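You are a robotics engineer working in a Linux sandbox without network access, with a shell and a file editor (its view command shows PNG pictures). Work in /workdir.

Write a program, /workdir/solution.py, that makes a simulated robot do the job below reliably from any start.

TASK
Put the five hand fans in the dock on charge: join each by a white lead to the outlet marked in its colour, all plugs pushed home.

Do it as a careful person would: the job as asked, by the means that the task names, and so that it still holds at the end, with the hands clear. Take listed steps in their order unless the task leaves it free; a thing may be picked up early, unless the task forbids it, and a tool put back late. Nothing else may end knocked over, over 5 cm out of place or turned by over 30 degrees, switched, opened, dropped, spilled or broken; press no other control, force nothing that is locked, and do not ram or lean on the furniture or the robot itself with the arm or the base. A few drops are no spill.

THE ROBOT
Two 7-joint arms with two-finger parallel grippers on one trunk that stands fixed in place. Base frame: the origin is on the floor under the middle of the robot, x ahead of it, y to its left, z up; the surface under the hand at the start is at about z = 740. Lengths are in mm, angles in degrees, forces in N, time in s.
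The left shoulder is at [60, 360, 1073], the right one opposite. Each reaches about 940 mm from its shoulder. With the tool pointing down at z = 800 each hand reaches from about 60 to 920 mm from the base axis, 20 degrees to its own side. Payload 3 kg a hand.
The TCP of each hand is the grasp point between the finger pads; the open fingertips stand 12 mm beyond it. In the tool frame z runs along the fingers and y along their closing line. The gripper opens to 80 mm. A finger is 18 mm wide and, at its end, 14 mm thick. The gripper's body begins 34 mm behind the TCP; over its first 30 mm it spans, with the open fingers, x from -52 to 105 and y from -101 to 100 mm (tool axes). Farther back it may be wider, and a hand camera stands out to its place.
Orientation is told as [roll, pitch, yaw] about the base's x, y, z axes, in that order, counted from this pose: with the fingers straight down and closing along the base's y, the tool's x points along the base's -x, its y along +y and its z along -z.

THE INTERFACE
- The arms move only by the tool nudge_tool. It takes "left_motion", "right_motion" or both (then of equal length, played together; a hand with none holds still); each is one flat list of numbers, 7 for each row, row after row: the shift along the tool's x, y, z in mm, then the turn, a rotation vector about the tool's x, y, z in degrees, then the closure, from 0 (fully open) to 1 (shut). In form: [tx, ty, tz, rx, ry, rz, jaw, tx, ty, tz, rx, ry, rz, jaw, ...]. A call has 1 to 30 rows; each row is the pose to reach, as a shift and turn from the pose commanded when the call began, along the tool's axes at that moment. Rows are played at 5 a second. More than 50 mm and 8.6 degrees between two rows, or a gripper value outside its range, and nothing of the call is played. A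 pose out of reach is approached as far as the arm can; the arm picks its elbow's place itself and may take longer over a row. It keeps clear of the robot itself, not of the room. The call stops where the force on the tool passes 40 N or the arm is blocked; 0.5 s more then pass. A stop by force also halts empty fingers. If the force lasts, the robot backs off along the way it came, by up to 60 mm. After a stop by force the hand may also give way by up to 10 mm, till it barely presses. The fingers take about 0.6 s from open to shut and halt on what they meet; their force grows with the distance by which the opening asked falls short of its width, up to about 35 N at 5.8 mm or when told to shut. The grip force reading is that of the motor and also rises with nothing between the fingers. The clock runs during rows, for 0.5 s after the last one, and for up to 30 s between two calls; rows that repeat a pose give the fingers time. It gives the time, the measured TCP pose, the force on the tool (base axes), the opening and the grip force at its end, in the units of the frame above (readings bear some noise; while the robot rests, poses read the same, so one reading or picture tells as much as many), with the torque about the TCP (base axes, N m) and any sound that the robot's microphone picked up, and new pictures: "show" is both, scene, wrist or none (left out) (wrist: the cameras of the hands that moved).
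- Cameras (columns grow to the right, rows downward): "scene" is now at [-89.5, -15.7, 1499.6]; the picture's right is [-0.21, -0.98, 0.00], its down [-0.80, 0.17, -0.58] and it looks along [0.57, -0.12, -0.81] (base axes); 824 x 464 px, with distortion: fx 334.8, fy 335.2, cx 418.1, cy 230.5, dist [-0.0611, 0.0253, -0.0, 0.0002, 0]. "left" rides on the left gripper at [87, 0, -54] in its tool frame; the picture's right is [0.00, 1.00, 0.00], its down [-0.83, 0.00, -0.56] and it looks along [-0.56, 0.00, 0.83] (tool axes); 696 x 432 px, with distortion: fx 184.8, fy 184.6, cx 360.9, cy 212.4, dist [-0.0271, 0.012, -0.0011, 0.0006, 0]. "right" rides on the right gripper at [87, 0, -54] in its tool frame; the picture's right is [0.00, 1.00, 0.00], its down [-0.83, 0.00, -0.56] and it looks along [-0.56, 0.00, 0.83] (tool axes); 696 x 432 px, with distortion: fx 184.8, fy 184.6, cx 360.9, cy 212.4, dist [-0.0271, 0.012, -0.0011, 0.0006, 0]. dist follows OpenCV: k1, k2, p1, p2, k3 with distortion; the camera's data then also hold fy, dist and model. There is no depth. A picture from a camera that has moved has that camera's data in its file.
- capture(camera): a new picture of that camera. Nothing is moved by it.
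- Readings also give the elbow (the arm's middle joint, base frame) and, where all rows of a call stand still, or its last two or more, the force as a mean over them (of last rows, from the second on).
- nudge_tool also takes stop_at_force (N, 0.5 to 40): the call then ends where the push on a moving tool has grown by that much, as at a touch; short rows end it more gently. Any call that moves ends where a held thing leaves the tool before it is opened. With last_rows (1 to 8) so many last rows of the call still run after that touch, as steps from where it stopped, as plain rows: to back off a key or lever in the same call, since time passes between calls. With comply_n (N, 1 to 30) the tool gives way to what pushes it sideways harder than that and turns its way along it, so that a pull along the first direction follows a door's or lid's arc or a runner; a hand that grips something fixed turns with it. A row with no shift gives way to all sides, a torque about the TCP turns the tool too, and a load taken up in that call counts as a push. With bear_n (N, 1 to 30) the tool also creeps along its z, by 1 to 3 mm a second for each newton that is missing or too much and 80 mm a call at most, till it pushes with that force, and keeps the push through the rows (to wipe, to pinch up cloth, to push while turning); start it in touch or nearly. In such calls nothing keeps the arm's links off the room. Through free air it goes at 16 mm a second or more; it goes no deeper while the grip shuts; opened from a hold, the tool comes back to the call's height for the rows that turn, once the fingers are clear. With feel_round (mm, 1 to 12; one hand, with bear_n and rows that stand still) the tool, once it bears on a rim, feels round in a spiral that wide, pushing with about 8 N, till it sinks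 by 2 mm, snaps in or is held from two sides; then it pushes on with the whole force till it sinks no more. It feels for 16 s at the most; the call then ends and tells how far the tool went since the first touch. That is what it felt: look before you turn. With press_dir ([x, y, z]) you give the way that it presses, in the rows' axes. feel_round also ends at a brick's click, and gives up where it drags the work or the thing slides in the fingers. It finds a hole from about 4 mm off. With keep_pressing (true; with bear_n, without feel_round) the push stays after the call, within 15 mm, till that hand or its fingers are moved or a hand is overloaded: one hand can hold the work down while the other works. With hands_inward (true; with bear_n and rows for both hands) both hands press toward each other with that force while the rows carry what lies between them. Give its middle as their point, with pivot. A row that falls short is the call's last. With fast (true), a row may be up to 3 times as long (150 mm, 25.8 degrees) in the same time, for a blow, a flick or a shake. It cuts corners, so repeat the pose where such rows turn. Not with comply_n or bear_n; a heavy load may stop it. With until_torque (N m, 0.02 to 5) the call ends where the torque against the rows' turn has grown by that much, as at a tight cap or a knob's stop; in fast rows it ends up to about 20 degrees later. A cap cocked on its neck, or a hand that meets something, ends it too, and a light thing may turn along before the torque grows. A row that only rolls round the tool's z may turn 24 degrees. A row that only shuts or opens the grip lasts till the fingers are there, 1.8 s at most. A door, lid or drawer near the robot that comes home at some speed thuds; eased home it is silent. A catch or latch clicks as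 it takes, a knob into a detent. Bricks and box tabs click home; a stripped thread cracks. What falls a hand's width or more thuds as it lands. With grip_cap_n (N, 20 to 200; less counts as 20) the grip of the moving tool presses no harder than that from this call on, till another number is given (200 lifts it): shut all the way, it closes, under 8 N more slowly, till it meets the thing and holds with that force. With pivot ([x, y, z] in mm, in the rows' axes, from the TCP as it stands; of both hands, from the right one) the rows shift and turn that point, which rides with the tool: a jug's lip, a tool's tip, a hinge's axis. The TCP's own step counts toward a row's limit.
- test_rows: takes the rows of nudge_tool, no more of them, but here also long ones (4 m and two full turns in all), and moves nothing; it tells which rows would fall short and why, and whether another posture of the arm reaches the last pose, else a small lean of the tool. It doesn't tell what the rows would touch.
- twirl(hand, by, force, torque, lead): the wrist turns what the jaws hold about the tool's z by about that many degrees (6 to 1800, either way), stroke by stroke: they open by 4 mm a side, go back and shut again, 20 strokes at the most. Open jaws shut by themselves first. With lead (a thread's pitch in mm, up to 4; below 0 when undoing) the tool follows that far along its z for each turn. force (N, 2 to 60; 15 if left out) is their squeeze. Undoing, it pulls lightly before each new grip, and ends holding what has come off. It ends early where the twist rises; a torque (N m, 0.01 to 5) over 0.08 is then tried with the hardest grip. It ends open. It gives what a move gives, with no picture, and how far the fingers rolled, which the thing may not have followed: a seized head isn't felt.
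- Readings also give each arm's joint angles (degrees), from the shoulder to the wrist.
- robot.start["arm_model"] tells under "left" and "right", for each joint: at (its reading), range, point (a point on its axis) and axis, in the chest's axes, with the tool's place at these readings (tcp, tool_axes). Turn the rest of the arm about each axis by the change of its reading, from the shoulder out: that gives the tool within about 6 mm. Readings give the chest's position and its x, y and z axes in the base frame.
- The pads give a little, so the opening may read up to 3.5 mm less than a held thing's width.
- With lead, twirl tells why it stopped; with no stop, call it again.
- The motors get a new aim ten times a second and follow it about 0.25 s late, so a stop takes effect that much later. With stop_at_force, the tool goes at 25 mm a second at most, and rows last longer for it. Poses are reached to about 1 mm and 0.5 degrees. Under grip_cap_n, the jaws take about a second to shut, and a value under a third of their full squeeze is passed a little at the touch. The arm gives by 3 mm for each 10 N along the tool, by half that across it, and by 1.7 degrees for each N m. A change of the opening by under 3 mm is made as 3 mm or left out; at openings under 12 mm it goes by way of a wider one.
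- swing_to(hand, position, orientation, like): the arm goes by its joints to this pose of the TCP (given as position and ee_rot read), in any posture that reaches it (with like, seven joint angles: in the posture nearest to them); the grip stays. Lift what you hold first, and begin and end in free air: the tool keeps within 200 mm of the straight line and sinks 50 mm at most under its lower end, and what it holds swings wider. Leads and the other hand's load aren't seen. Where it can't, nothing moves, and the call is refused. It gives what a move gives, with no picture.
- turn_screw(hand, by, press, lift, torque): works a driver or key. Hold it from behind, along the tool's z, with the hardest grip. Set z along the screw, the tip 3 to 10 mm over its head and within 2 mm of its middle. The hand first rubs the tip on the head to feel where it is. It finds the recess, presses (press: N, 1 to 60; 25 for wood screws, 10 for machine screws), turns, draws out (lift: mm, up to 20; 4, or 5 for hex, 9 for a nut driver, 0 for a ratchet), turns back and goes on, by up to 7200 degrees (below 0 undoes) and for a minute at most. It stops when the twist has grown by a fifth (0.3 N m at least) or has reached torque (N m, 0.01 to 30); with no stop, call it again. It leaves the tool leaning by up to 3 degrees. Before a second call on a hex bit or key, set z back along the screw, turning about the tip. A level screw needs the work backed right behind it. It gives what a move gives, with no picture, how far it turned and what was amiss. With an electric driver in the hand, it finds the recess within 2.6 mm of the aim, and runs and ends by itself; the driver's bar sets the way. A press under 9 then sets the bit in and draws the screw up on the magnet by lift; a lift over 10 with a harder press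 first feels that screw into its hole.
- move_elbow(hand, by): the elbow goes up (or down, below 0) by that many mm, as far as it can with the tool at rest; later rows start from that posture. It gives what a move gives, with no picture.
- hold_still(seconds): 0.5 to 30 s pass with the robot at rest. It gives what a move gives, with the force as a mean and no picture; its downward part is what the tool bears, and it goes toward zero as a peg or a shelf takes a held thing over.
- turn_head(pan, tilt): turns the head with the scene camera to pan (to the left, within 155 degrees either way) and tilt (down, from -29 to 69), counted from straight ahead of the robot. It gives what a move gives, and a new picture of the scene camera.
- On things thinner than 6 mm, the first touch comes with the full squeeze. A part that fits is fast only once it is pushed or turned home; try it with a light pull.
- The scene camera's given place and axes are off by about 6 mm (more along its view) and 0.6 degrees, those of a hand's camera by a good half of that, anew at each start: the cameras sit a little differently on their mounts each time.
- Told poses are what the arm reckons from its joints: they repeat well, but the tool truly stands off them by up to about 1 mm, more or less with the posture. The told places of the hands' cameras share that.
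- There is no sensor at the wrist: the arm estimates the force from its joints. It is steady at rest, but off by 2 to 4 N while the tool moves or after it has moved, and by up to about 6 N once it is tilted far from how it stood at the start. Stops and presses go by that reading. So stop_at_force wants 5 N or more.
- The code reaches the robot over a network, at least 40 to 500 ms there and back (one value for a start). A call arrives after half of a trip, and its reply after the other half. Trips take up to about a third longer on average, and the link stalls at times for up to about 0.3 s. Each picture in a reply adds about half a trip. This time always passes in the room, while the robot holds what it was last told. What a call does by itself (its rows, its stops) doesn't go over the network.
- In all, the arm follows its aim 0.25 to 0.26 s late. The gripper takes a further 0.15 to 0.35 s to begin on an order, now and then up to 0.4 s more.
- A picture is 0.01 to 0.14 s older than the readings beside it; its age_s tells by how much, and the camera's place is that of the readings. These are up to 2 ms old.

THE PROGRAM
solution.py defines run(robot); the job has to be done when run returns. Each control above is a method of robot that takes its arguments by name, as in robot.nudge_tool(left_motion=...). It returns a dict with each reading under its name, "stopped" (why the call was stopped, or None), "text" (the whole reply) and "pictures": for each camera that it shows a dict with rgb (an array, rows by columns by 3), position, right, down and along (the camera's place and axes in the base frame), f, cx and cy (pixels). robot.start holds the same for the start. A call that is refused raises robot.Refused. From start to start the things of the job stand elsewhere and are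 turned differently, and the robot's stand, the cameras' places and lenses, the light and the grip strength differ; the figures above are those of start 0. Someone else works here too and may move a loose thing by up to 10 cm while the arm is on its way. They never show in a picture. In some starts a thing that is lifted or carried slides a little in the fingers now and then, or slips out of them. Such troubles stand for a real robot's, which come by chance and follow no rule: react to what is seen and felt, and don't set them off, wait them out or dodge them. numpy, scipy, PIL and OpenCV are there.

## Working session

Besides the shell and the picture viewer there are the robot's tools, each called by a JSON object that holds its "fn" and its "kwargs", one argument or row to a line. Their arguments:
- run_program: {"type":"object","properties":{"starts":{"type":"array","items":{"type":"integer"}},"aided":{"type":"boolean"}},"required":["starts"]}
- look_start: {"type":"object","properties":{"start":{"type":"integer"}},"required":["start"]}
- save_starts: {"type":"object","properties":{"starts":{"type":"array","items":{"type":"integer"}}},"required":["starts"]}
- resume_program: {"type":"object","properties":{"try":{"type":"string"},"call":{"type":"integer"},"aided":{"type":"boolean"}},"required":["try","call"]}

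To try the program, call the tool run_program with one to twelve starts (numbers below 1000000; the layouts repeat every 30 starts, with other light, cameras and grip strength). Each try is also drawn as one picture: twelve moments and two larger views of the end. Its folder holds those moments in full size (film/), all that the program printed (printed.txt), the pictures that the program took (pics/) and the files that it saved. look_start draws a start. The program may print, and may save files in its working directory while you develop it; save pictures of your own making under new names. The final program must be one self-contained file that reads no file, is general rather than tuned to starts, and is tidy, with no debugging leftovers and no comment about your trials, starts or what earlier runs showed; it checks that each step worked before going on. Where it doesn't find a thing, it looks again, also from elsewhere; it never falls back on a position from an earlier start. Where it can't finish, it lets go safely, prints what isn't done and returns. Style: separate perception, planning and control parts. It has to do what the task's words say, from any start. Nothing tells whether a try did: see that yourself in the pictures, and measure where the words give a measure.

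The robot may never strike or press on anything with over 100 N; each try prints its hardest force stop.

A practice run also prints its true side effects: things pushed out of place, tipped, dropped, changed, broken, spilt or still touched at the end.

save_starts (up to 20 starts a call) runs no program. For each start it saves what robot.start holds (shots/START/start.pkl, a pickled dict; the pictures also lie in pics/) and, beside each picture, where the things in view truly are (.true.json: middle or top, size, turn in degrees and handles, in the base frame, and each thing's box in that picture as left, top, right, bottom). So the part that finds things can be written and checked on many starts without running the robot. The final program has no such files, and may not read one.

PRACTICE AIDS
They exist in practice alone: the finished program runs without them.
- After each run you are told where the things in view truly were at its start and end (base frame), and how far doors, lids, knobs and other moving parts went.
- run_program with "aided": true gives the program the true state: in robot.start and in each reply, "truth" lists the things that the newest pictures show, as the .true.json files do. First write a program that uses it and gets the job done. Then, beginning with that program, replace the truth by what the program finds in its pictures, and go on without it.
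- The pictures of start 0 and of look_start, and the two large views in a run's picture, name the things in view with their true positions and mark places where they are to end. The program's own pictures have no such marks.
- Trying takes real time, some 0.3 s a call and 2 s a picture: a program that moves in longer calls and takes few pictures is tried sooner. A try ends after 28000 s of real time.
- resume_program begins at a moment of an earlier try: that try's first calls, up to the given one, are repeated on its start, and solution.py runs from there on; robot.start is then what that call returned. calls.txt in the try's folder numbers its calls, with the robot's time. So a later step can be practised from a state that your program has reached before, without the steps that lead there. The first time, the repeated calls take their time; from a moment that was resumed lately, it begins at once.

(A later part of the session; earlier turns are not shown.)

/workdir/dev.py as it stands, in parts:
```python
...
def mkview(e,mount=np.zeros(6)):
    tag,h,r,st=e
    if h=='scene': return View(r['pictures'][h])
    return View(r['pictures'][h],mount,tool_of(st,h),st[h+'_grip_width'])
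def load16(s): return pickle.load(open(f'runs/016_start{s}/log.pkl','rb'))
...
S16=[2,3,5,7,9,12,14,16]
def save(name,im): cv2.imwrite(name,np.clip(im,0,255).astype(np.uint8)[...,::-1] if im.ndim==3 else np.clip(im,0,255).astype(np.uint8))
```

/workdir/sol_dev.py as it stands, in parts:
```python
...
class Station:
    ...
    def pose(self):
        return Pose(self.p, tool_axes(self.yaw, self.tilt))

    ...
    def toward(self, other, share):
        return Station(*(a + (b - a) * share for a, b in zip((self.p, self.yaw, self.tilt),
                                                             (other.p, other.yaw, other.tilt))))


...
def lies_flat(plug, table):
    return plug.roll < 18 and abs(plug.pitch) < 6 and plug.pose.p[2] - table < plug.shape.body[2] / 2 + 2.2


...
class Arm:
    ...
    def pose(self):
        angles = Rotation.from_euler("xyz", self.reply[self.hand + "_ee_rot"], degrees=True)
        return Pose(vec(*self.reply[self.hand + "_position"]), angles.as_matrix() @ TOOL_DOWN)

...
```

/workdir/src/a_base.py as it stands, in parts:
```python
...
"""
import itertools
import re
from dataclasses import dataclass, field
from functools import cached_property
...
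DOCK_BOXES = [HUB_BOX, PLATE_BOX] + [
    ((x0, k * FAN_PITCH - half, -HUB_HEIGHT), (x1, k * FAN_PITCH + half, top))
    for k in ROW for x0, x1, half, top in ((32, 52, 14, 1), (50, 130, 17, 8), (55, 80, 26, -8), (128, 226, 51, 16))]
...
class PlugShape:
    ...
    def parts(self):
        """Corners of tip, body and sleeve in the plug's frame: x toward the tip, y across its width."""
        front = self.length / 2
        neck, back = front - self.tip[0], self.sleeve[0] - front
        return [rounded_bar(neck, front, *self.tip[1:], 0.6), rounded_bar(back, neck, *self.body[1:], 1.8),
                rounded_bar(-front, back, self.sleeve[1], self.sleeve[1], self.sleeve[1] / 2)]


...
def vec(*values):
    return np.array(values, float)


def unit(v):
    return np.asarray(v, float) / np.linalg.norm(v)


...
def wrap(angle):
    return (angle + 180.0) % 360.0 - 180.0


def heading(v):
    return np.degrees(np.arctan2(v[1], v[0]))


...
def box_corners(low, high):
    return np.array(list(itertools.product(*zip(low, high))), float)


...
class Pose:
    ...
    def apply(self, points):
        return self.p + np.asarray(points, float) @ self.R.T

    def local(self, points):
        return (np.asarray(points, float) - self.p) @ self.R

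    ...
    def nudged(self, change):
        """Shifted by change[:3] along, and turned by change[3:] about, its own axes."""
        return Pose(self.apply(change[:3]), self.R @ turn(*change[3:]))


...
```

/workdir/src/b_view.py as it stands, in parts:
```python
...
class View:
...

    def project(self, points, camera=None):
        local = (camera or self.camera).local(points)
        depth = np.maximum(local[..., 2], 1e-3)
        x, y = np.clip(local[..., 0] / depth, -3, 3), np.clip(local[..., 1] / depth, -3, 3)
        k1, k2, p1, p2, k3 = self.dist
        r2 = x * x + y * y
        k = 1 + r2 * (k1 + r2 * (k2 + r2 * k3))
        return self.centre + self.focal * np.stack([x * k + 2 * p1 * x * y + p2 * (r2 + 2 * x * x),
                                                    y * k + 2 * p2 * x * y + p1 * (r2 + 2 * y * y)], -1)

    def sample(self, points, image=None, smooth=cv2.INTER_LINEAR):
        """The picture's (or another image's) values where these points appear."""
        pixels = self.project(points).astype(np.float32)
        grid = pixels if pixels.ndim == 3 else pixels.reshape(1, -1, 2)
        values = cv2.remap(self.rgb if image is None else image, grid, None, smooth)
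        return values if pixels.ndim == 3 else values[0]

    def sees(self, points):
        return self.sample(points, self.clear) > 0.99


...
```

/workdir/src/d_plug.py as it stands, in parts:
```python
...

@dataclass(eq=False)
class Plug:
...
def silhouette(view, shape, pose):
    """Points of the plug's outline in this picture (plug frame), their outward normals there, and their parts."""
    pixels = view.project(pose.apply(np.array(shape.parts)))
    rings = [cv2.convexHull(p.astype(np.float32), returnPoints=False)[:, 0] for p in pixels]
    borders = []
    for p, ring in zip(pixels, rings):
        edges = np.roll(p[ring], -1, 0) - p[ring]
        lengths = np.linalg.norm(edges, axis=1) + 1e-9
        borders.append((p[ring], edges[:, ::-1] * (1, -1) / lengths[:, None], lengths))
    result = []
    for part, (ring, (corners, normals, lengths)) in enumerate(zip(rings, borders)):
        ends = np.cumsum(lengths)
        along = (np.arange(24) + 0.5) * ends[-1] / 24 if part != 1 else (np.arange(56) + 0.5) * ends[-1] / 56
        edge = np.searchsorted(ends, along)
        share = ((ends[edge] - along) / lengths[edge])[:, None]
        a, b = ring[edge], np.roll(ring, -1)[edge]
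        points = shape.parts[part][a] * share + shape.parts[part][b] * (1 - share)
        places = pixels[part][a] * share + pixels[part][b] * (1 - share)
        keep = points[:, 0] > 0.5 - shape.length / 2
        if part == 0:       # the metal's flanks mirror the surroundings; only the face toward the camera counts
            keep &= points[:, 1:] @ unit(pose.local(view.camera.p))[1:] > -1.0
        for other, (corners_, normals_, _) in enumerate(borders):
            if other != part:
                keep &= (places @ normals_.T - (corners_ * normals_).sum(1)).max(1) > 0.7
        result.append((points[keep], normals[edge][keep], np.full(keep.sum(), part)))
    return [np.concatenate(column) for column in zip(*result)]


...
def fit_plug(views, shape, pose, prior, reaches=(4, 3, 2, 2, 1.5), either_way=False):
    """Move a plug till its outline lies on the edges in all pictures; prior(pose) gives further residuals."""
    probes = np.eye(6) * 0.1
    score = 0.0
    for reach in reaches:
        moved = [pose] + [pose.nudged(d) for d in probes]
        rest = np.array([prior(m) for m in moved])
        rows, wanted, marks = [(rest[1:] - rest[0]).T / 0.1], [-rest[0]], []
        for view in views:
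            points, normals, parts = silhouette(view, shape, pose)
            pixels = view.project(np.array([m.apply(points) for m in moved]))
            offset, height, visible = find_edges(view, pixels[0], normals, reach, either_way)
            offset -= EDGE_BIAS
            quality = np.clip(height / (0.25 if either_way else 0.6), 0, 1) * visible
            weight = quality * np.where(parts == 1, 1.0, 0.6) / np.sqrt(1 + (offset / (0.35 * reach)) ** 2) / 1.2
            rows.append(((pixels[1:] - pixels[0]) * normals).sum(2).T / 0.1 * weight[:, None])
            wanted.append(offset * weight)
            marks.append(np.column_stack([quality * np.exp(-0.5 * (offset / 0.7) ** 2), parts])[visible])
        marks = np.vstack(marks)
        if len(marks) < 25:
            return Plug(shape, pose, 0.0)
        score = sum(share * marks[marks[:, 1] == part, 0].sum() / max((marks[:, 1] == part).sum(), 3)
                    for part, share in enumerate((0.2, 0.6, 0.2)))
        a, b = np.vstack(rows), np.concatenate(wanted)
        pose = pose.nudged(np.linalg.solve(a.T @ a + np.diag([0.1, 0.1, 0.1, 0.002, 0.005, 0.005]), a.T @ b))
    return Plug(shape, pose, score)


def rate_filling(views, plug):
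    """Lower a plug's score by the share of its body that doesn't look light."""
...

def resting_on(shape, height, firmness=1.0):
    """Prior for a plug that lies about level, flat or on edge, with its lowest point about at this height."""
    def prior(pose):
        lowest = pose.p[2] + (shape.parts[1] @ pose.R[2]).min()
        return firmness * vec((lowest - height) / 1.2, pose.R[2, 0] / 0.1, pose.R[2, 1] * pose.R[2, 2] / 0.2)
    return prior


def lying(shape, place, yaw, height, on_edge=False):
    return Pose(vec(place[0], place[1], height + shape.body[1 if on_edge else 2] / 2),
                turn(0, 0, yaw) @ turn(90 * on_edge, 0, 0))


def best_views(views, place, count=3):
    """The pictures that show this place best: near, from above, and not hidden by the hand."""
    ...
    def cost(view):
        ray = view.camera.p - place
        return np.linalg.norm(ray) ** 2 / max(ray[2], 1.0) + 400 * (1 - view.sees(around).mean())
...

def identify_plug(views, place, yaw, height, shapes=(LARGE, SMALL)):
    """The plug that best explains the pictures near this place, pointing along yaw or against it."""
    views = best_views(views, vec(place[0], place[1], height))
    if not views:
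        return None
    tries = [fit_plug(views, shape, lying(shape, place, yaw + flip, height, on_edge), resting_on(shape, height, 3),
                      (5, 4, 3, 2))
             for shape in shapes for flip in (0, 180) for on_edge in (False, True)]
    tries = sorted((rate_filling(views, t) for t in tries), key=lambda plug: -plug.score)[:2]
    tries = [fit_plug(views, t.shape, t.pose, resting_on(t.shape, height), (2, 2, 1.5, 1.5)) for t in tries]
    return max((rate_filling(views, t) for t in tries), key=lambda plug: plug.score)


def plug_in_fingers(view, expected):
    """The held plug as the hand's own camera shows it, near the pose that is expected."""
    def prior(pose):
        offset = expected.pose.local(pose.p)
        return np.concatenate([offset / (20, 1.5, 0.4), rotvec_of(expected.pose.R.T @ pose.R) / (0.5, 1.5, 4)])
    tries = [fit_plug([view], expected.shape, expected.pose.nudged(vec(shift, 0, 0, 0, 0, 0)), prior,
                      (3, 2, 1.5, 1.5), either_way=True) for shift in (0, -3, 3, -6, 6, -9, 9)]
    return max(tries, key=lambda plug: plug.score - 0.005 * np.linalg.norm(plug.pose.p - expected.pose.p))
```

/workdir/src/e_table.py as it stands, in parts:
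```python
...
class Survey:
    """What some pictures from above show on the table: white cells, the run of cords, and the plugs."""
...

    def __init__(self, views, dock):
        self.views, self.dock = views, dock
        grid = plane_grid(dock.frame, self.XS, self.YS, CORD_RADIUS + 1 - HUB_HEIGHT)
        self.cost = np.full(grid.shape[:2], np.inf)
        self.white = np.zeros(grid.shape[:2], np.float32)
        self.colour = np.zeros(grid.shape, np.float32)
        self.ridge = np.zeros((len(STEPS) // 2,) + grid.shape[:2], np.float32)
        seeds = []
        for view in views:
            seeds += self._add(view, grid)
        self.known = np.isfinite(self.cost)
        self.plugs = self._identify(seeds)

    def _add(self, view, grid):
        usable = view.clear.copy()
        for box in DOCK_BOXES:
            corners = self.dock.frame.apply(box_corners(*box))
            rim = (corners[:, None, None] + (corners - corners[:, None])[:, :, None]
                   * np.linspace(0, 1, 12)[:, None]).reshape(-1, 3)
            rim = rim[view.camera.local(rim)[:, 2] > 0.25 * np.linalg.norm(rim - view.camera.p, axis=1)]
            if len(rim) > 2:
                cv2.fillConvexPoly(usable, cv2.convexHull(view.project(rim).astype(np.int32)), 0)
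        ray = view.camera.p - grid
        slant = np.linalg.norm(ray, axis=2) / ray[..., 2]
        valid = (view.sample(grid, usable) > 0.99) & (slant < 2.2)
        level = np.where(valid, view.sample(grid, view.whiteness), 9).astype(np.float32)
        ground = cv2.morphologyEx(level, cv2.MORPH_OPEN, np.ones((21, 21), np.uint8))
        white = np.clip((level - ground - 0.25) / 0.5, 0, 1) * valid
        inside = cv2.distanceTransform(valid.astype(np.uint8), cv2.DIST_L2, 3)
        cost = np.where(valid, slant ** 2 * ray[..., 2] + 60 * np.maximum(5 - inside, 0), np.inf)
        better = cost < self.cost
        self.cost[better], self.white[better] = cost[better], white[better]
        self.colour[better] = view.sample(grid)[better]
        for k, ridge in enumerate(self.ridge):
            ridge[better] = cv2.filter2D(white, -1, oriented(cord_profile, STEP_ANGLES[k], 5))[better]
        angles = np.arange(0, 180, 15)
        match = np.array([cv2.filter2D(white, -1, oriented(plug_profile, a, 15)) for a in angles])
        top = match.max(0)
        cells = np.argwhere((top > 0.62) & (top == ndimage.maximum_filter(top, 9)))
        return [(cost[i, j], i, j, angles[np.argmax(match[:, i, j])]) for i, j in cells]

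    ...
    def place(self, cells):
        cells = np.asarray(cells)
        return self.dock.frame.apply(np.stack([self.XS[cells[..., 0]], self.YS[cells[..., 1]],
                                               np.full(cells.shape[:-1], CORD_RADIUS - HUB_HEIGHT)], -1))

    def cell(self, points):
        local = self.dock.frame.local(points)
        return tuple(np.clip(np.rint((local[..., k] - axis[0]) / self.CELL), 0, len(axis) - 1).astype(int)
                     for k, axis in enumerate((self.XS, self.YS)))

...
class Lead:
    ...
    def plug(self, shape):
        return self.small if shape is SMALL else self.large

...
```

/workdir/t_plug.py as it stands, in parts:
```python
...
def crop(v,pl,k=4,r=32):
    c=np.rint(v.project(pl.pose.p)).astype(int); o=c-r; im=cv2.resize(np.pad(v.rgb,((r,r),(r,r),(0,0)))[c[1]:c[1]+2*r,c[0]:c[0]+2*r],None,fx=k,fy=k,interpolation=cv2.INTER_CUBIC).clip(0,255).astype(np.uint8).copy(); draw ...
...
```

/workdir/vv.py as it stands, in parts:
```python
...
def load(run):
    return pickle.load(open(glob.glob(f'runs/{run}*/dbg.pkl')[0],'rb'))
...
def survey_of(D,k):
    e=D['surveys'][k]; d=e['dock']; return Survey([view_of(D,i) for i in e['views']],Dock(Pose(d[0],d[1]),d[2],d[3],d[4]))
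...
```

```bash
cd /workdir; cat dev.py vv.py t_plug.py t_sur.py d4.py exp1.py; ls runs
```

```text
import os; os.system('python3 /workdir/build.py')
from sol_dev import *
import pickle,json,time,glob,sys
np.set_printoptions(precision=2,suppress=True,linewidth=160)
def tool_of(st,h): return Pose(vec(*st[h+'_position']),Rotation.from_euler('xyz',st[h+'_ee_rot'],degrees=True).as_matrix()@TOOL_DOWN)
def mkview(e,mount=np.zeros(6)):
    tag,h,r,st=e
    if h=='scene': return View(r['pictures'][h])
    return View(r['pictures'][h],mount,tool_of(st,h),st[h+'_grip_width'])
def load16(s): return pickle.load(open(f'runs/016_start{s}/log.pkl','rb'))
def trueC(tr):
    f=[x for x in tr if 'fan' in x['name']][0]; k={'yellow':220,'blue':110,'green':0,'purple':-110,'orange':-220}[f['name'].split()[0]]
    return vec(f['centre'][0]-127,f['centre'][1]-k,774)
S16=[2,3,5,7,9,12,14,16]
def save(name,im): cv2.imwrite(name,np.clip(im,0,255).astype(np.uint8)[...,::-1] if im.ndim==3 else np.clip(im,0,255).astype(np.uint8))
# vv.py run cols scale crop ids... : montage of logged views
from dev import *
def load(run):
    return pickle.load(open(glob.glob(f'runs/{run}*/dbg.pkl')[0],'rb'))
def view_of(D,i):
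    e=D['views'][i]; p=dict(e['pic']); p['rgb']=cv2.imdecode(p['rgb'],1); v=View(p,e['mount'],Pose(*e['tool']),e['opening']); v.no=i; v.truth=e['truth']; return v
def survey_of(D,k):
    e=D['surveys'][k]; d=e['dock']; return Survey([view_of(D,i) for i in e['views']],Dock(Pose(d[0],d[1]),d[2],d[3],d[4]))
if __name__=='__main__':
    D=load(sys.argv[1]); cols=int(sys.argv[2]); sc=float(sys.argv[3]); crop=sys.argv[4]; ims=[]
    for i in map(int,sys.argv[5:]):
        v=view_of(D,i); x0,y0,x1,y1=(0,0,696,390) if crop=='-' else map(int,crop.split(','))
        im=cv2.resize(v.rgb[y0:y1,x0:x1],None,fx=sc,fy=sc,interpolation=cv2.INTER_CUBIC if sc>1 else cv2.INTER_AREA).clip(0,255).astype(np.uint8)
        for tag,no,name,p,R,s in D['plugs']:
            if no==i:
                sh=LARGE if name=='large' else SMALL; P,_,_=silhouette(v,sh,Pose(p,R))
                for q in v.project(Pose(p,R).apply(P)): cv2.circle(im,np.rint((q-[x0,y0]+.5)*sc-.5).astype(int).tolist(),int(sc>2),(255,0,0),-1)
        cv2.putText(im,str(i),(3,16),0,.6,(255,0,0),2); ims.append(im)
    ims+=[ims[0]*0]*(-len(ims)%cols); save('v/m.png',np.vstack([np.hstack(ims[i:i+cols]) for i in range(0,len(ims),cols)]))
from dev import *
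CAL=pickle.load(open('cal16.pkl','rb'))
def draw(v,pl,im,k,o,col=(255,0,0)):
    P,N,_=silhouette(v,pl.shape,pl.pose)
    for q in v.project(pl.pose.apply(P)): cv2.circle(im,tuple(np.rint((q-o+.5)*k-.5).astype(int).tolist()),1,col,-1)
def crop(v,pl,k=4,r=32):
    c=np.rint(v.project(pl.pose.p)).astype(int); o=c-r; im=cv2.resize(np.pad(v.rgb,((r,r),(r,r),(0,0)))[c[1]:c[1]+2*r,c[0]:c[0]+2*r],None,fx=k,fy=k,interpolation=cv2.INTER_CUBIC).clip(0,255).astype(np.uint8).copy(); draw(v,pl,im,k,o); return im
if __name__=='__main__':
  rng=np.random.default_rng(0); ims=[]; E=[]
  for s in S16:
    L=load16(s); V=[mkview(e,CAL[s,e[1]][0]) for e in L if e[0] in('survey',)]+[mkview(L[i],CAL[s,L[i][1]][0]) for i in (2,8)]
    for x in L[13][2]['truth']:
        if 'plug' not in x['name']: continue
        c=vec(*x['centre']); t=time.time(); p=identify_plug(V,c+rng.normal(0,1.5,3),x['yaw']+90+rng.normal(0,5),740); 
        e=p.pose.local(c); ok=p.shape.name in x['name'] and abs(wrap(heading(p.axis)-x['yaw']-90))<6 and np.abs(e[:2]).max()<2.5 and p.roll<15
        E.append([*e,wrap(heading(p.axis)-x['yaw']-90),p.roll,p.pitch,p.lowest-740,p.score])
        if not ok or p.score<.7: print(s,x['name'],c,x['tilt'],p.shape.name,np.array(E[-1]),round(time.time()-t,2)); ims.append(crop(best_views(V,c)[0],p))
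        elif rng.random()<.12: ims.append(crop(best_views(V,c)[0],p))
  E=np.array(E); print(np.median(E,0),E.std(0),time.time()-t)
  ims=ims[:18]; ims+=[ims[0]*0]*(-len(ims)%6); save('v/m.png',np.vstack([np.hstack(ims[i:i+6]) for i in range(0,len(ims),6)]))
from dev import *
CAL=pickle.load(open('cal16.pkl','rb'))
def show(S,runs=()):
    im=S.colour.copy(); im[...,2]=np.maximum(im[...,2],S.white*255*0); im=cv2.resize(im,None,fx=2,fy=2).clip(0,255).astype(np.uint8)
    px=lambda P:np.rint((S.dock.frame.local(P)[...,1::-1]-[S.YS[0],S.XS[0]])).astype(np.int32)
    for r in runs: cv2.polylines(im,[px(r)],False,(255,0,255),1)
    for p in S.plugs:
        a,b=px(p.pose.p),px(p.pose.p+p.axis*p.shape.length/2); cv2.line(im,a.tolist(),b.tolist(),(255,0,0) if p.shape is LARGE else (0,0,255),2); cv2.putText(im,f'{p.score:.2f} r{p.roll:.0f}',(a+[-20,-12]).tolist(),0,.35,(255,255,0),1)
    return im
if __name__=='__main__':
  ims=[]
  for s in S16:
    L=load16(s); V=[mkview(e,CAL[s,e[1]][0]) for e in L if e[0] in('survey',)]+[mkview(L[i],CAL[s,L[i][1]][0]) for i in (2,)]
    t=time.time(); S=Survey(V,CAL[s,'left'][1]); t1=time.time()-t
    sm=[p for p in S.plugs if p.shape is SMALL]; la=[p for p in S.plugs if p.shape is LARGE]
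    R=[S.trace(p,la) for p in sm]; M=np.array([[min(r[0],999) for r in rr] for rr in R]); a,b=linear_sum_assignment(M)
    print(s,len(sm),len(la),S.front_edge(),round(t1,1),round(time.time()-t,1),[(int(M[i,j]),int(np.delete(M[i],j).min()),int(np.linalg.norm(np.diff(R[i][j][1],axis=0),axis=1).sum()) if R[i][j][1] is not None else 0,int(np.linalg.norm(sm[i].pose.p-la[j].pose.p))) for i,j in zip(a,b)])
    ims.append(show(S,[R[i][j][1] for i,j in zip(a,b) if R[i][j][1] is not None])[20:340,100:1180])
  save('v/m.png',np.vstack([ims[i] for i in (2,3,5,7)]))
from vv import *
from t_plug import crop
def rows(run,items):
    D=load(run); out=[]
    for k,c in items:
        S=survey_of(D,k); c=vec(*c); p=min(S.plugs,key=lambda p:np.linalg.norm(p.pose.p-c)); V=best_views(S.views,c)
        T=min([x for v in S.views for x in v.truth if 'plug' in x['name']],key=lambda x:np.linalg.norm(x['centre']-c)); sh=LARGE if T['name'][0]=='l' else SMALL
        q=fit_plug(V,sh,lying(sh,T['centre'],T['yaw']+90,740.5),resting_on(sh,740.5,20),(2,2,1.5)); print(k,T['centre'],[v.no for v in V],round(p.roll),round(p.score,2),'true-start',round(q.score,2),q.pose.p)
        ims=[crop(v,p,4,28) for v in V]; ims+=[ims[0]*0]*(3-len(ims)); ims2=[crop(v,q,4,28) for v in V]; ims2+=[ims[0]*0]*(3-len(ims2)); out.append(np.hstack(ims+ims2))
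    save('v/m.png',np.vstack(out))
if __name__=='__main__': rows('018',[(2,(526,167,744)),(6,(489,166,744)),(1,(450,113,744)),(5,(394,122,744))])

def run(robot):
    J=Job(robot); tr=robot.start['truth']
    C=vec(520,90,774)
    for a in J.arms.values(): J.park(a)
    def show(arm):
        r=robot.capture(camera=arm.hand); print('  ',arm.pose.p-C,arm.force,[(x['name'][0],(x['centre']-C).round().tolist(),x['tilt']) for x in r['truth'] if 'fan' in x['name']])
    arm=J.take_over('right'); arm.opening=0; c=C+(8,-198,-30)
    R=tool_axes(180,-20); e=vec(c[0]+6.5+2.5,c[1],744.5); s=Station(e-R@vec(-9,0,12),180,-20)
    arm.go(*J.route(arm,s)); show(arm)
    for z in (60,40,30,20,8): arm.go(s.shifted(z*UP)); show(arm)
002_start1
004_start1
005_start1
006_start1
007_start1
008_start1
009_start1
010_start1
011_start1
012_start1
013_start1
014_start1
015_start1
016_start12
016_start14
016_start16
016_start2
016_start3
016_start5
016_start7
016_start9
017_start1
018_start1
019_start1
019_start15
020_start15
```

```bash
cd /workdir; cat d3.py; python3 d3.py 2>&1 | head -50; ls shots/0 shots/0/pics; ls runs/018_start1 runs/018_start1/film; nproc; free -g
```

```text
from dev import *
out=[]
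for s in range(30):
    tr=[]
    for c in ('scene','left','right'):
        t=json.load(open(f'shots/{s}/pics/000_{c}.true.json')); t=t if isinstance(t,list) else t.get('things',t); tr+=t
    C=trueC(tr); seen=set(); o=[]
    for x in tr:
        if 'plug' in x['name'] and tuple(x['centre']) not in seen:
            seen.add(tuple(x['centre'])); d=x['centre']-C
            if (d[0]>-2 and abs(d[1])<320) or (d[0]>-52 and abs(d[1])<145) or d[0]<-150 or abs(d[2]+30)>2: o.append(f"{x['name'][0]}({d[0]:.0f},{d[1]:.0f},{x['centre'][2]:.0f},h{wrap(x['yaw']+90):.0f},t{x['tilt']})")
    print(s,len(seen),*o)
0 10 s(12,-233,744,h82,t90) s(-192,-351,730,h-148,t63)
1 10 s(7,176,744,h-92,t90) s(6,-188,744,h90,t90)
2 10 s(-1,233,744,h-90,t90) s(4,-205,744,h104,t90)
3 10 s(-1,-200,744,h99,t90)
4 10 s(0,-239,744,h66,t90)
5 10
6 10
7 10
8 10 s(2,203,744,h-94,t90) s(4,-166,744,h84,t90)
9 10
10 10
11 10
12 10 s(-35,-144,744,h93,t90)
13 10 s(3,230,744,h-110,t90)
14 10 s(8,205,744,h-85,t90)
15 10 s(4,210,744,h-81,t88) s(8,-198,744,h92,t90)
16 10 s(9,169,744,h-92,t90)
17 10 s(8,-229,744,h92,t90)
18 10 s(3,189,744,h-86,t90)
19 10
20 10 s(0,240,744,h-81,t90)
21 10 s(1,-168,744,h85,t90)
22 10 s(2,-166,744,h89,t90)
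23 10 s(6,-201,744,h92,t90)
24 10 s(5,-173,744,h106,t90)
25 10 s(3,203,744,h-103,t90) s(1,-216,744,h89,t90)
26 10 s(0,-205,744,h110,t90)
27 10 s(1,245,744,h-70,t90)
28 10
29 10
shots/0:
pics
start.pkl

shots/0/pics:
000_left.json
000_left.png
000_left.true.json
000_right.json
000_right.png
000_right.true.json
000_scene.json
000_scene.png
000_scene.true.json
runs/018_start1:
calls.txt
dbg.pkl
film
film.png
log.txt
pics
printed.txt
solution.py

runs/018_start1/film:
00_0s.png
01_13s.png
02_30s.png
03_50s.png
04_73s.png
05_92s.png
06_111s.png
07_133s.png
08_160s.png
09_190s.png
10_223s.png
11_254s.png
2
               total        used        free      shared  buff/cache   available
Mem:               3           0           3           0           0           3
Swap:              0           0           0
```

```bash
cd /workdir; python3 t_sur.py
```

```text
2 5 7 -168.0 2.1 2.3 [(17, 999, 355, 38), (19, 999, 352, 37), (21, 999, 362, 37), (71, 999, 363, 37), (32, 999, 364, 37)]
3 5 5 -168.0 2.5 2.6 [(27, 999, 359, 38), (31, 127, 359, 38), (28, 123, 358, 38), (38, 999, 366, 38), (21, 999, 360, 38)]
5 5 5 -260.0 1.8 1.9 [(999, 999, 0, 37), (19, 999, 358, 38), (35, 165, 360, 38), (999, 999, 0, 38), (30, 160, 358, 38)]
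7 5 5 -168.0 2.5 2.6 [(29, 999, 359, 38), (17, 999, 355, 38), (39, 999, 365, 38), (33, 999, 362, 37), (34, 999, 369, 38)]
9 3 8 -170.0 2.5 2.7 [(56, 64, 356, 38), (17, 148, 350, 38), (27, 999, 364, 38)]
12 5 4 -168.0 2.7 2.9 [(71, 33, 256, 107), (75, 124, 243, 133), (36, 208, 367, 37), (31, 578, 371, 37)]
14 5 5 -168.0 2.5 2.7 [(42, 999, 365, 37), (19, 106, 356, 38), (22, 92, 360, 38), (25, 999, 362, 38), (25, 999, 364, 38)]
16 5 5 -168.0 2.4 2.6 [(23, 999, 353, 38), (19, 165, 358, 38), (17, 999, 352, 38), (33, 124, 360, 38), (23, 999, 360, 38)]
```

View /workdir/v/m.png

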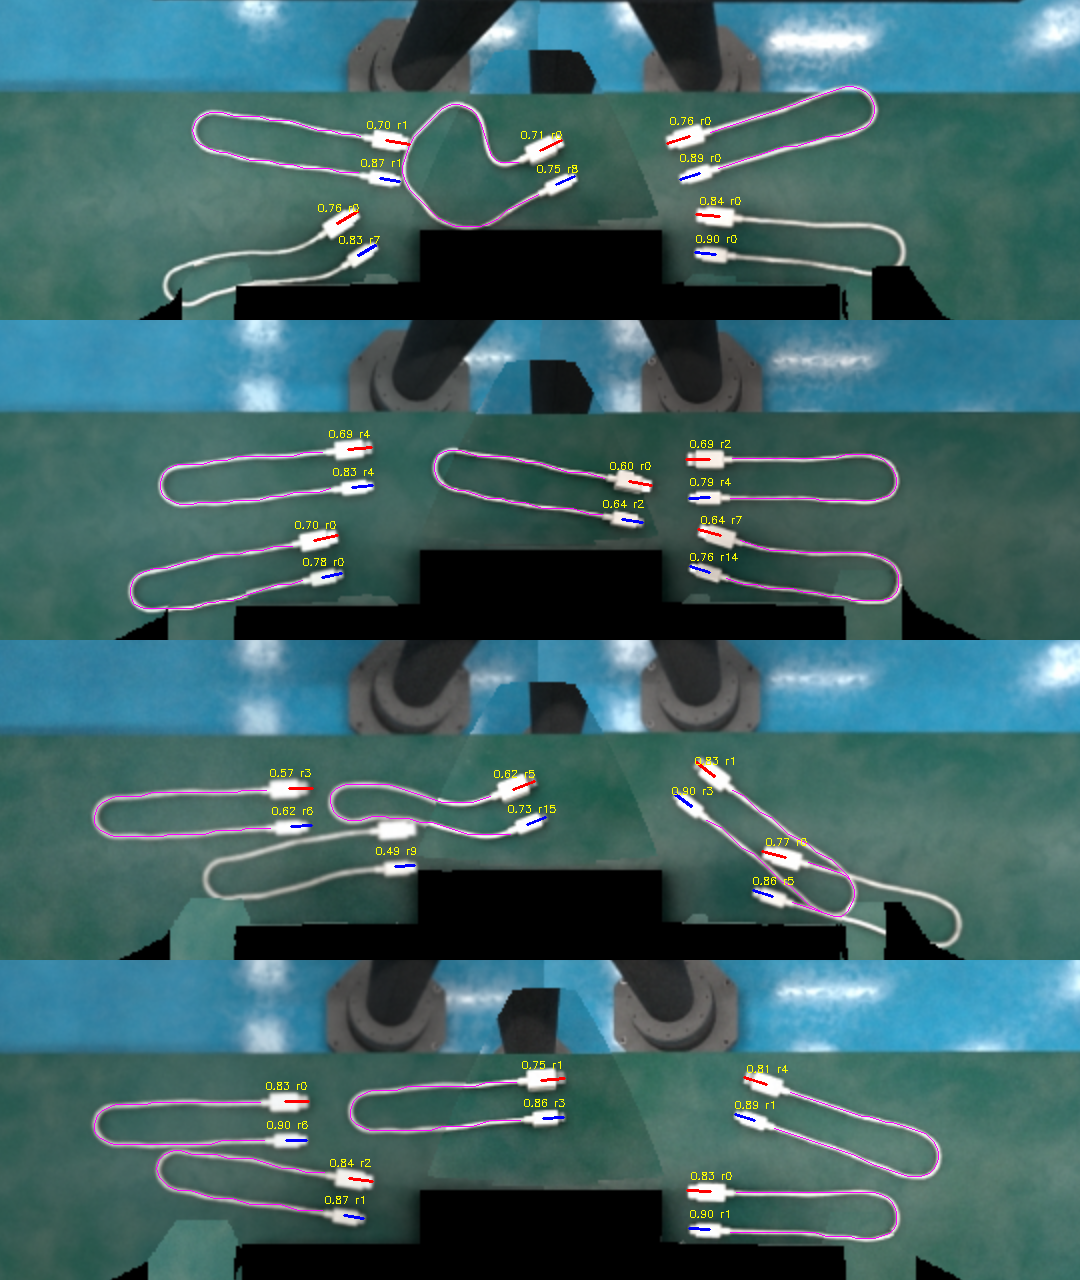

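View /workdir/runs/018_start1/film.png

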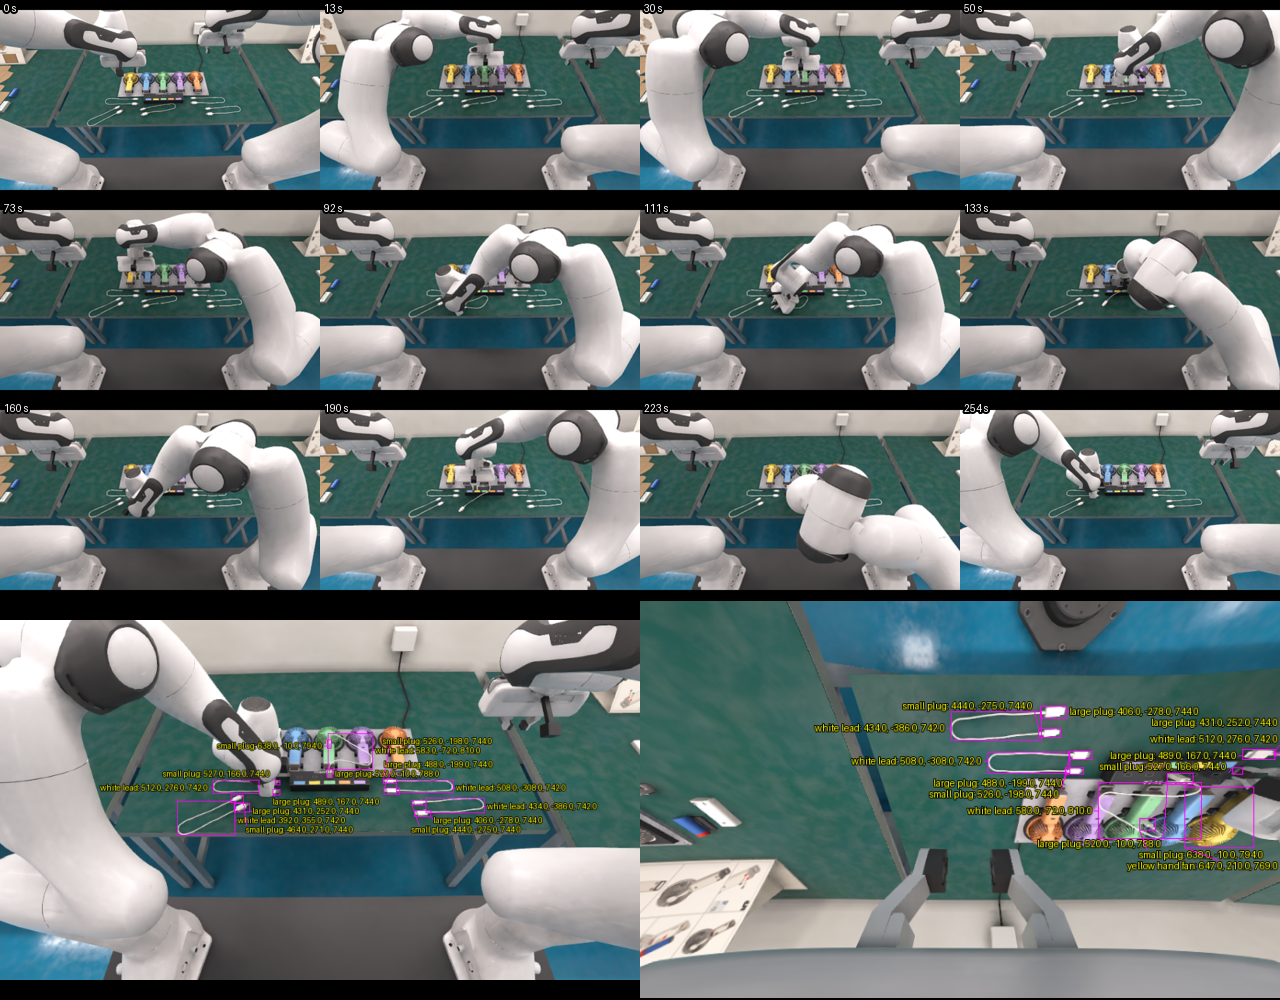

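```bash
cd /workdir; cut -c1-170 runs/018_start1/log.txt | head -70; tail -3 runs/018_start1/calls.txt | cut -c1-200; ls -la --time-style=full-iso runs/018_start1 | head -12
```

```text
[2]    ! left joints allow a turn about the tool's z of: [250.0, -180.0]
[6]    ! right joints allow a turn about the tool's z of: [180.0, -250.0]
[13]    ! left joints allow a turn about the tool's z of: [270.0, -100.0]
[15]    ! left joints allow a turn about the tool's z of: [280.0, -120.0]
[18]    ! left joints allow a turn about the tool's z of: [330.0, -120.0]
[22]    ! left joints allow a turn about the tool's z of: [230.0, -170.0]
[24]    ! left joints allow a turn about the tool's z of: [170.0, -220.0]
[24] dock left [-1.5 -0.8  0.7  0.   0.1 -0.4] [520.3 -11.3 774.6] 0.12 [np.int64(1), np.int64(0), np.int64(2), np.int64(4), np.int64(3)]
[30]    ! left joints allow a turn about the tool's z of: [280.0, -100.0]
[32]    ! left joints allow a turn about the tool's z of: [270.0, -110.0]
[34]    ! left joints allow a turn about the tool's z of: [220.0, -120.0]
[36]    ! left joints allow a turn about the tool's z of: [250.0, -180.0]
[41]    ! right joints allow a turn about the tool's z of: [100.0, -270.0]
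[43]    ! right joints allow a turn about the tool's z of: [130.0, -270.0]
[46]    ! right joints allow a turn about the tool's z of: [120.0, -330.0]
[50]    ! right joints allow a turn about the tool's z of: [170.0, -230.0]
[52]    ! right joints allow a turn about the tool's z of: [220.0, -170.0]
[52] dock right [ 1.5  0.6  1.3  0.3  0.2 -0.2] [520.2  -9.9 774.6] -0.09 [np.int64(1), np.int64(0), np.int64(2), np.int64(4), np.int64(3)]
[58]    ! right joints allow a turn about the tool's z of: [100.0, -280.0]
[60]    ! right joints allow a turn about the tool's z of: [140.0, -230.0]
[62]    ! right joints allow a turn about the tool's z of: [160.0, -220.0]
[62] survey 0 [5, 6, 7, 13, 14, 15] 10 plugs; 
[62] FAN 2
[67]    ! right joints allow a turn about the tool's z of: [160.0, -220.0]
[69]    ! right joints allow a turn about the tool's z of: [110.0, -270.0]
[71]    ! right joints allow a turn about the tool's z of: [100.0, -280.0]
[73]    ! right joints allow a turn about the tool's z of: [90.0, -270.0]
[73] survey 1 [16, 17, 18, 19] 10 plugs; s[450. 113. 747.] h109 r3 p-5 s0.86 e[ 0.2  0.1 -2.5] tilt90
[73] relay 2.68 Station(p=array([450.3, 113.1, 753.8]), yaw=np.float64(109.31215355815642), tilt=0) Station(p=array([414.5, 170.3, 753.1]), yaw=np.float64(119.99999999999
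[81]    ! right joints allow a turn about the tool's z of: [210.0, -180.0]
[81] close 20 s[451. 111. 747.] h109 r3 p-5 s0.93 e[ 2.   0.1 -2.4] tilt90
[83]    ! right joints allow a turn about the tool's z of: [210.0, -190.0]
[85]    ! right joints allow a turn about the tool's z of: [210.0, -190.0]
[85] down -1.7 [0.1 0.2 0.7]
[86]    ! right joints allow a turn about the tool's z of: [210.0, -190.0]
[86] grip 12.2
[89]    ! right joints allow a turn about the tool's z of: [210.0, -180.0]
[90]    ! right joints allow a turn about the tool's z of: [210.0, -180.0]
[92]    ! right joints allow a turn about the tool's z of: [210.0, -180.0]
[93]    ! right joints allow a turn about the tool's z of: [210.0, -180.0]
[98]    ! right joints allow a turn about the tool's z of: [0.0, 0.0]
[100]    ! right joints allow a turn about the tool's z of: [0.0, -60.0]
[102]    ! right joints allow a turn about the tool's z of: [90.0, -280.0]
[102] survey 2 [21, 22] 10 plugs; s[526. 167. 747.] h-93 r72 p-0 s0.73 e[ 1.2 -2.6 -2.1] tilt90 / l[ 406. -276.  746.] h93 r0 p3 s0.49 e[-2.2  0.1 -1.6] tilt90
[107]    ! right joints allow a turn about the tool's z of: [70.0, -340.0]
[107] close 23 s[411. 169. 746.] h117 r5 p-2 s0.92 e[-0.2  0.  -1.8] tilt90
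[109]    ! right joints allow a turn about the tool's z of: [70.0, -340.0]
[111]    ! right joints allow a turn about the tool's z of: [80.0, -330.0] | stopped in row 8 (right hand): the force on the tool changed by as much as was asked
[111] down -0.7 [-0.1 -0.2  2. ]
[112]    ! right joints allow a turn about the tool's z of: [80.0, -330.0]
[112] grip 12.2
[114]    ! right joints allow a turn about the tool's z of: [70.0, -340.0]
[118]    ! right joints allow a turn about the tool's z of: [130.0, -320.0]
[118] held 24 s[638.  -9. 881.] h-67 r67 p-89 s0.57 e[ 1.3 -0.2  1.5] tilt1
[118] held change [-0.6 -0.2 -0. ] [-0.   0.1  0.6]
[118] hole [0.8 0.3] 60.74
[120]    ! right joints allow a turn about the tool's z of: [130.0, -320.0]
[121]    ! right joints allow a turn about the tool's z of: [130.0, -320.0]
[122]    ! right joints allow a turn about the tool's z of: [130.0, -320.0]
[122] aim [-0.3 -0.5  2.2]
[124]    ! right joints allow a turn about the tool's z of: [130.0, -330.0] | stopped in row 7 (right hand): the force on the tool changed by as much as was aske
[124] probe 0 [-0.6 -0.1 -1.8] [0.3 0.5 0. ]
[125]    ! right joints allow a turn about the tool's z of: [130.0, -320.0]
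[126]    ! right joints allow a turn about the tool's z of: [130.0, -330.0]
[126] aim [ 1.  -0.2  3.4]
[129]    ! right joints allow a turn about the tool's z of: [130.0, -320.0] | stopped in row 9 (right hand): the force on the tool changed by as much as was aske
[129] probe 1.4 [ 1.1  0.6 -2. ] [-0.4  0.4  0.9]
[131]    ! right joints allow a turn about the tool's z of: [130.0, -330.0] | heard: snap
[131] push 0 [ 1.4  0.6 -6.5] [-4.  -3.5 18. ] ['snap']
[134]    ! right joints allow a turn about the tool's z of: [130.0, -320.0]
153 250.5 s nudge_tool
154 252.5 s nudge_tool
155 253.7 s nudge_tool
total 15772
drwxr-xr-x  4 agent agent     4096 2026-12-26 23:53:50.930337201 +0000 .
drwxr-xr-x 28 agent agent     4096 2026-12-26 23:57:14.558345790 +0000 ..
-rw-r--r--  1 agent agent     3251 1970-01-01 00:00:00.000000000 +0000 calls.txt
-rw-r--r--  1 agent agent 14488022 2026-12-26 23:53:44.290336921 +0000 dbg.pkl
drwxr-xr-x  2 agent agent     4096 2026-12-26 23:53:50.882337199 +0000 film
-rw-r--r--  1 agent agent  1548812 1970-01-01 00:00:00.000000000 +0000 film.png
-rw-r--r--  1 agent agent    11680 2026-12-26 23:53:44.276828789 +0000 log.txt
drwxr-xr-x  2 agent agent     4096 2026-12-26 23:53:43.037523183 +0000 pics
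-rw-r--r--  1 agent agent     1128 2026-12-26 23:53:44.294336922 +0000 printed.txt
-rw-r--r--  1 agent agent    67816 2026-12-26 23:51:21.995070281 +0000 solution.py
```

```bash
cd /workdir; python3 - <<'E'
import re
s=open('src/d_plug.py').read()
s=s.replace('''    pixels = view.project(pose.apply(np.array(shape.parts)))
    rings''','''    parts, toward = np.array(shape.parts), unit(pose.local(view.camera.p))
    if abs(toward[2]) > 0.5:        # the metal's flanks mirror the surroundings; only its broad face is light
        parts[0, :, 2] = np.sign(toward[2]) * shape.tip[2] / 2
    pixels = view.project(pose.apply(parts))
    rings''')
s=s.replace("points = shape.parts[part][a] * share + shape.parts[part][b] * (1 - share)","points = parts[part][a] * share + parts[part][b] * (1 - share)")
s=s.replace('''        if part == 0:       # the metal's flanks mirror the surroundings; only the face toward the camera counts
            keep &= points[:, 1:] @ unit(pose.local(view.camera.p))[1:] > -1.0
''','')
a=s.index('def resting_on'); b=s.index('def lying')
s=s[:a]+'''def keeping_level(start, firmness=1.0):
    """Prior for a plug that may slide and swing about the vertical, but keeps its height and its lean."""
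    return lambda pose: firmness * np.append((pose.p[2] - start.p[2]) / 0.15, (pose.R[2] - start.R[2]) / 0.005)


'''+s[b:]
a=s.index('def identify_plug'); b=s.index('def plug_in_fingers')
s=s[:a]+'''def refit(views, plug, reaches, firmness=1.0):
    return rate_filling(views, fit_plug(views, plug.shape, plug.pose, keeping_level(plug.pose, firmness), reaches))


def best_of(plugs):
    return max(plugs, key=lambda plug: plug.score)


def identify_plug(views, place, yaw, height):
    """The plug that best explains the pictures near this place, pointing along yaw or against it.

    It is taken to rest level at this height, flat or on edge, unless another pose fits clearly better."""
    views = best_views(views, vec(place[0], place[1], height))
    if not views:
        return None
    tries = [refit(views, Plug(shape, lying(shape, place, yaw + flip, height + 0.5, on_edge)), (4, 3, 2))
             for shape in (LARGE, SMALL) for flip in (0, 180) for on_edge in (False, True)]
    tries = sorted(tries, key=lambda plug: -plug.score + 0.08 * (plug.roll > 45))[:2]
    level = max((refit(views, Plug(t.shape, t.pose.nudged(vec(shift, 0, 0, 0, 0, 0))), (2.5, 2, 1.5))
                 for t in tries for shift in (0, -4, 4)), key=lambda plug: plug.score - 0.08 * (plug.roll > 45))
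    if level.score > 0.7 or len(views) < 2:
        return level
    free = best_of(refit(views, t, (4, 3, 2, 2, 1.5), 0.03) for t in tries + [level])
    return free if free.score > level.score + 0.2 else level


'''+s[b:]
open('src/d_plug.py','w').write(s)

s=open('src/b_view.py').read()
s=s.replace('''    def project(self''','''    def without(self, boxes):
        """This view with what these boxes (each as its eight corners) cover marked as hidden."""
        view = copy.copy(self)
        view.clear = self.clear.copy()
        for corners in boxes:
            rim = (corners[:, None, None] + (corners - corners[:, None])[:, :, None]
                   * np.linspace(0, 1, 12)[:, None]).reshape(-1, 3)
            rim = rim[self.camera.local(rim)[:, 2] > 0.25 * np.linalg.norm(rim - self.camera.p, axis=1)]
            if len(rim) > 2:
                cv2.fillConvexPoly(view.clear, cv2.convexHull(self.project(rim).astype(np.int32)), 0)
        return view

    def project(self''')
open('src/b_view.py','w').write(s)
s=open('src/a_base.py').read()
s=s.replace("import itertools\n","import copy\nimport itertools\n").replace("dataclass, field","dataclass")
open('src/a_base.py','w').write(s)
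s=open('src/e_table.py').read()
a=s.index('        usable = view.clear.copy()'); b=s.index('        ray = view.camera.p - grid')
s=s[:a]+s[b:]
s=s.replace("(view.sample(grid, usable) > 0.99)","view.sees(grid)")
s=s.replace('''    def __init__(self, views, dock):
        self.views, self.dock = views, dock
''','''    def __init__(self, views, dock, boxes=DOCK_BOXES):
        self.dock, self.boxes = dock, boxes
        self.views = [view.without([dock.frame.apply(box_corners(*box)) for box in boxes]) for view in views]
''').replace("        for view in views:\n            seeds +=","        for view in self.views:\n            seeds +=")
open('src/e_table.py','w').write(s)
E
cat > t_id.py <<'E'
from vv import *
CAL=pickle.load(open('cal16.pkl','rb'))
def sets(which):
    for w in which:
        if w=='016':
            for s in S16:
                L=load16(s); V=[mkview(e,CAL[s,e[1]][0]) for e in L if e[0] in('survey',)]+[mkview(L[i],CAL[s,L[i][1]][0]) for i in (2,)]
                T=[x for e in L if e[0]=='survey' for x in e[2]['truth']]
                yield f's{s}',lambda:Survey(V,CAL[s,'left'][1]),T
        else:
            D=load(w)
            for k,e in enumerate(D['surveys']):
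                yield f'{w}:{k}',lambda:survey_of(D,k),[x for i in e['views'] for x in D['views'][i]['truth']]
if __name__=='__main__':
    E=[];n=0;tt=0
    for name,mk,T in sets(sys.argv[1:]):
        T=list({tuple(x['centre']):x for x in T[::-1] if 'plug' in x['name']}.values()); t=time.time(); S=mk(); tt+=time.time()-t; n+=1; used=set(); o=[]
        for p in S.plugs:
            x=min(T,key=lambda x:np.linalg.norm(x['centre']-p.pose.p)); e=p.pose.local(x['centre']); dh=wrap(heading(p.axis)-x['yaw']-90)
            if x['name'][0]!=p.shape.name[0] or np.linalg.norm(e)>6 or abs(dh)>10: o.append(f'FALSE {p.shape.name[0]}{p.pose.p.round()} r{p.roll:.0f} s{p.score:.2f} c{S.cost[S.cell(p.pose.p)]:.0f}'); continue
            used.add(tuple(x['centre'])); E.append([*e,dh,p.score])
            if not lies_flat(p,740.5) or p.score<.55: o.append(f'odd {p.shape.name[0]}{p.pose.p.round()} r{p.roll:.0f} p{p.pitch:.0f} s{p.score:.2f} c{S.cost[S.cell(p.pose.p)]:.0f}')
        for x in T:
            c=S.cost[S.cell(vec(*x['centre']))]
            if tuple(x['centre']) not in used and c<520 and x['centre'][2]<765: o.append(f"MISS {x['name'][0]}{x['centre']} c{c:.0f}")
        if o: print(name,' | '.join(o))
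    E=np.array(E); print(len(E),'median',np.median(E,0),'std',E.std(0),'time',tt/n)
E
python3 t_id.py 016 018
```

```text
s9 odd s[ 482. -213.  744.] r0 p-0 s0.51 c272 | odd l[ 445. -211.  744.] r0 p0 s0.47 c268 | FALSE l[470. 579. 744.] r0 s0.43 c1007 | MISS s[447.0, -302.0, 744.0] c265
s12 odd s[ 493. -309.  745.] r0 p-0 s0.45 c269 | MISS l[497.0, -207.0, 744.0] c270
018:2 odd l[ 406. -275.  746.] r0 p0 s0.44 c807
018:3 odd l[433. 106. 749.] r0 p-14 s0.78 c243
018:4 odd l[ 488. -197.  746.] r0 p0 s0.54 c514 | odd l[ 406. -276.  746.] r0 p0 s0.52 c671
018:5 odd l[ 406. -276.  746.] r0 p0 s0.52 c671
143 median [-0.7   0.11 -0.84 -0.34  0.74] std [1.03 0.5  0.74 0.77 0.1 ] time 2.9296929518381756
```

```bash
cd /workdir; cat > d5.py <<'E'
from t_id import *
from t_plug import crop
def rows(items):
    out=[]
    for w,name,c in items:
        for nm,mk,T in sets([w]):
            if nm!=name: continue
            S=mk(); c=vec(*c); x=min([x for x in T if 'plug' in x['name']],key=lambda x:np.linalg.norm(x['centre']-c)); sh=LARGE if x['name'][0]=='l' else SMALL
            V=best_views(S.views,c); q=refit(V,Plug(sh,lying(sh,x['centre'],x['yaw']+90,741)),(2,2,1.5)); p=min(S.plugs,key=lambda p:np.linalg.norm(p.pose.p-c))
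            raw=fit_plug(V,sh,q.pose,keeping_level(q.pose),(1.5,)).score
            print(name,x['centre'],x['tilt'],'found',p.pose.p,round(p.score,2),'true-start',round(q.score,2),round(raw,2),q.pose.p,[round(refit([v],q,(2,1.5)).score,2) for v in V])
            ims=[crop(v,p if np.linalg.norm(p.pose.p-c)<20 else q,4,26) for v in V]; ims+=[ims[0]*0]*(3-len(ims)); out.append(np.hstack(ims))
    out+=[out[0]*0]*(len(out)%2); save('v/m.png',np.vstack([np.hstack(out[i:i+2]) for i in range(0,len(out),2)]))
if __name__=='__main__': rows([('016','s9',(447,-302,744)),('016','s9',(445,-211,744)),('016','s12',(497,-207,744)),('016','s12',(493,-309,744)),('018','018:3',(433,106,744))])
E
python3 d5.py
```

```text
s9 [447.0, -302.0, 744.0] 90 found [ 409.35 -299.77  744.5 ] 0.58 true-start 0.41 0.46 [ 447.62 -300.88  744.77] [np.float64(0.8), np.float64(0.45)]
s9 [444.0, -212.0, 744.0] 90 found [ 444.82 -210.8   744.47] 0.47 true-start 0.49 0.54 [ 444.8  -211.34  745.52] [np.float64(0.81), np.float64(0.51)]
s12 [497.0, -207.0, 744.0] 90 found [ 535.15 -205.17  744.75] 0.57 true-start 0.27 0.33 [ 497.32 -206.6   745.51] [np.float64(0.59), np.float64(0.37)]
s12 [494.0, -312.0, 744.0] 90 found [ 493.13 -309.29  744.76] 0.45 true-start 0.5 0.5 [ 493.53 -311.29  744.78] [np.float64(0.73), np.float64(0.75)]
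018:3 [432.0, 106.0, 748.0] 76 found [433.06 106.06 749.11] 0.78 true-start 0.51 0.54 [432.63 105.78 745.53] [np.float64(0.81), np.float64(0.49)]
```

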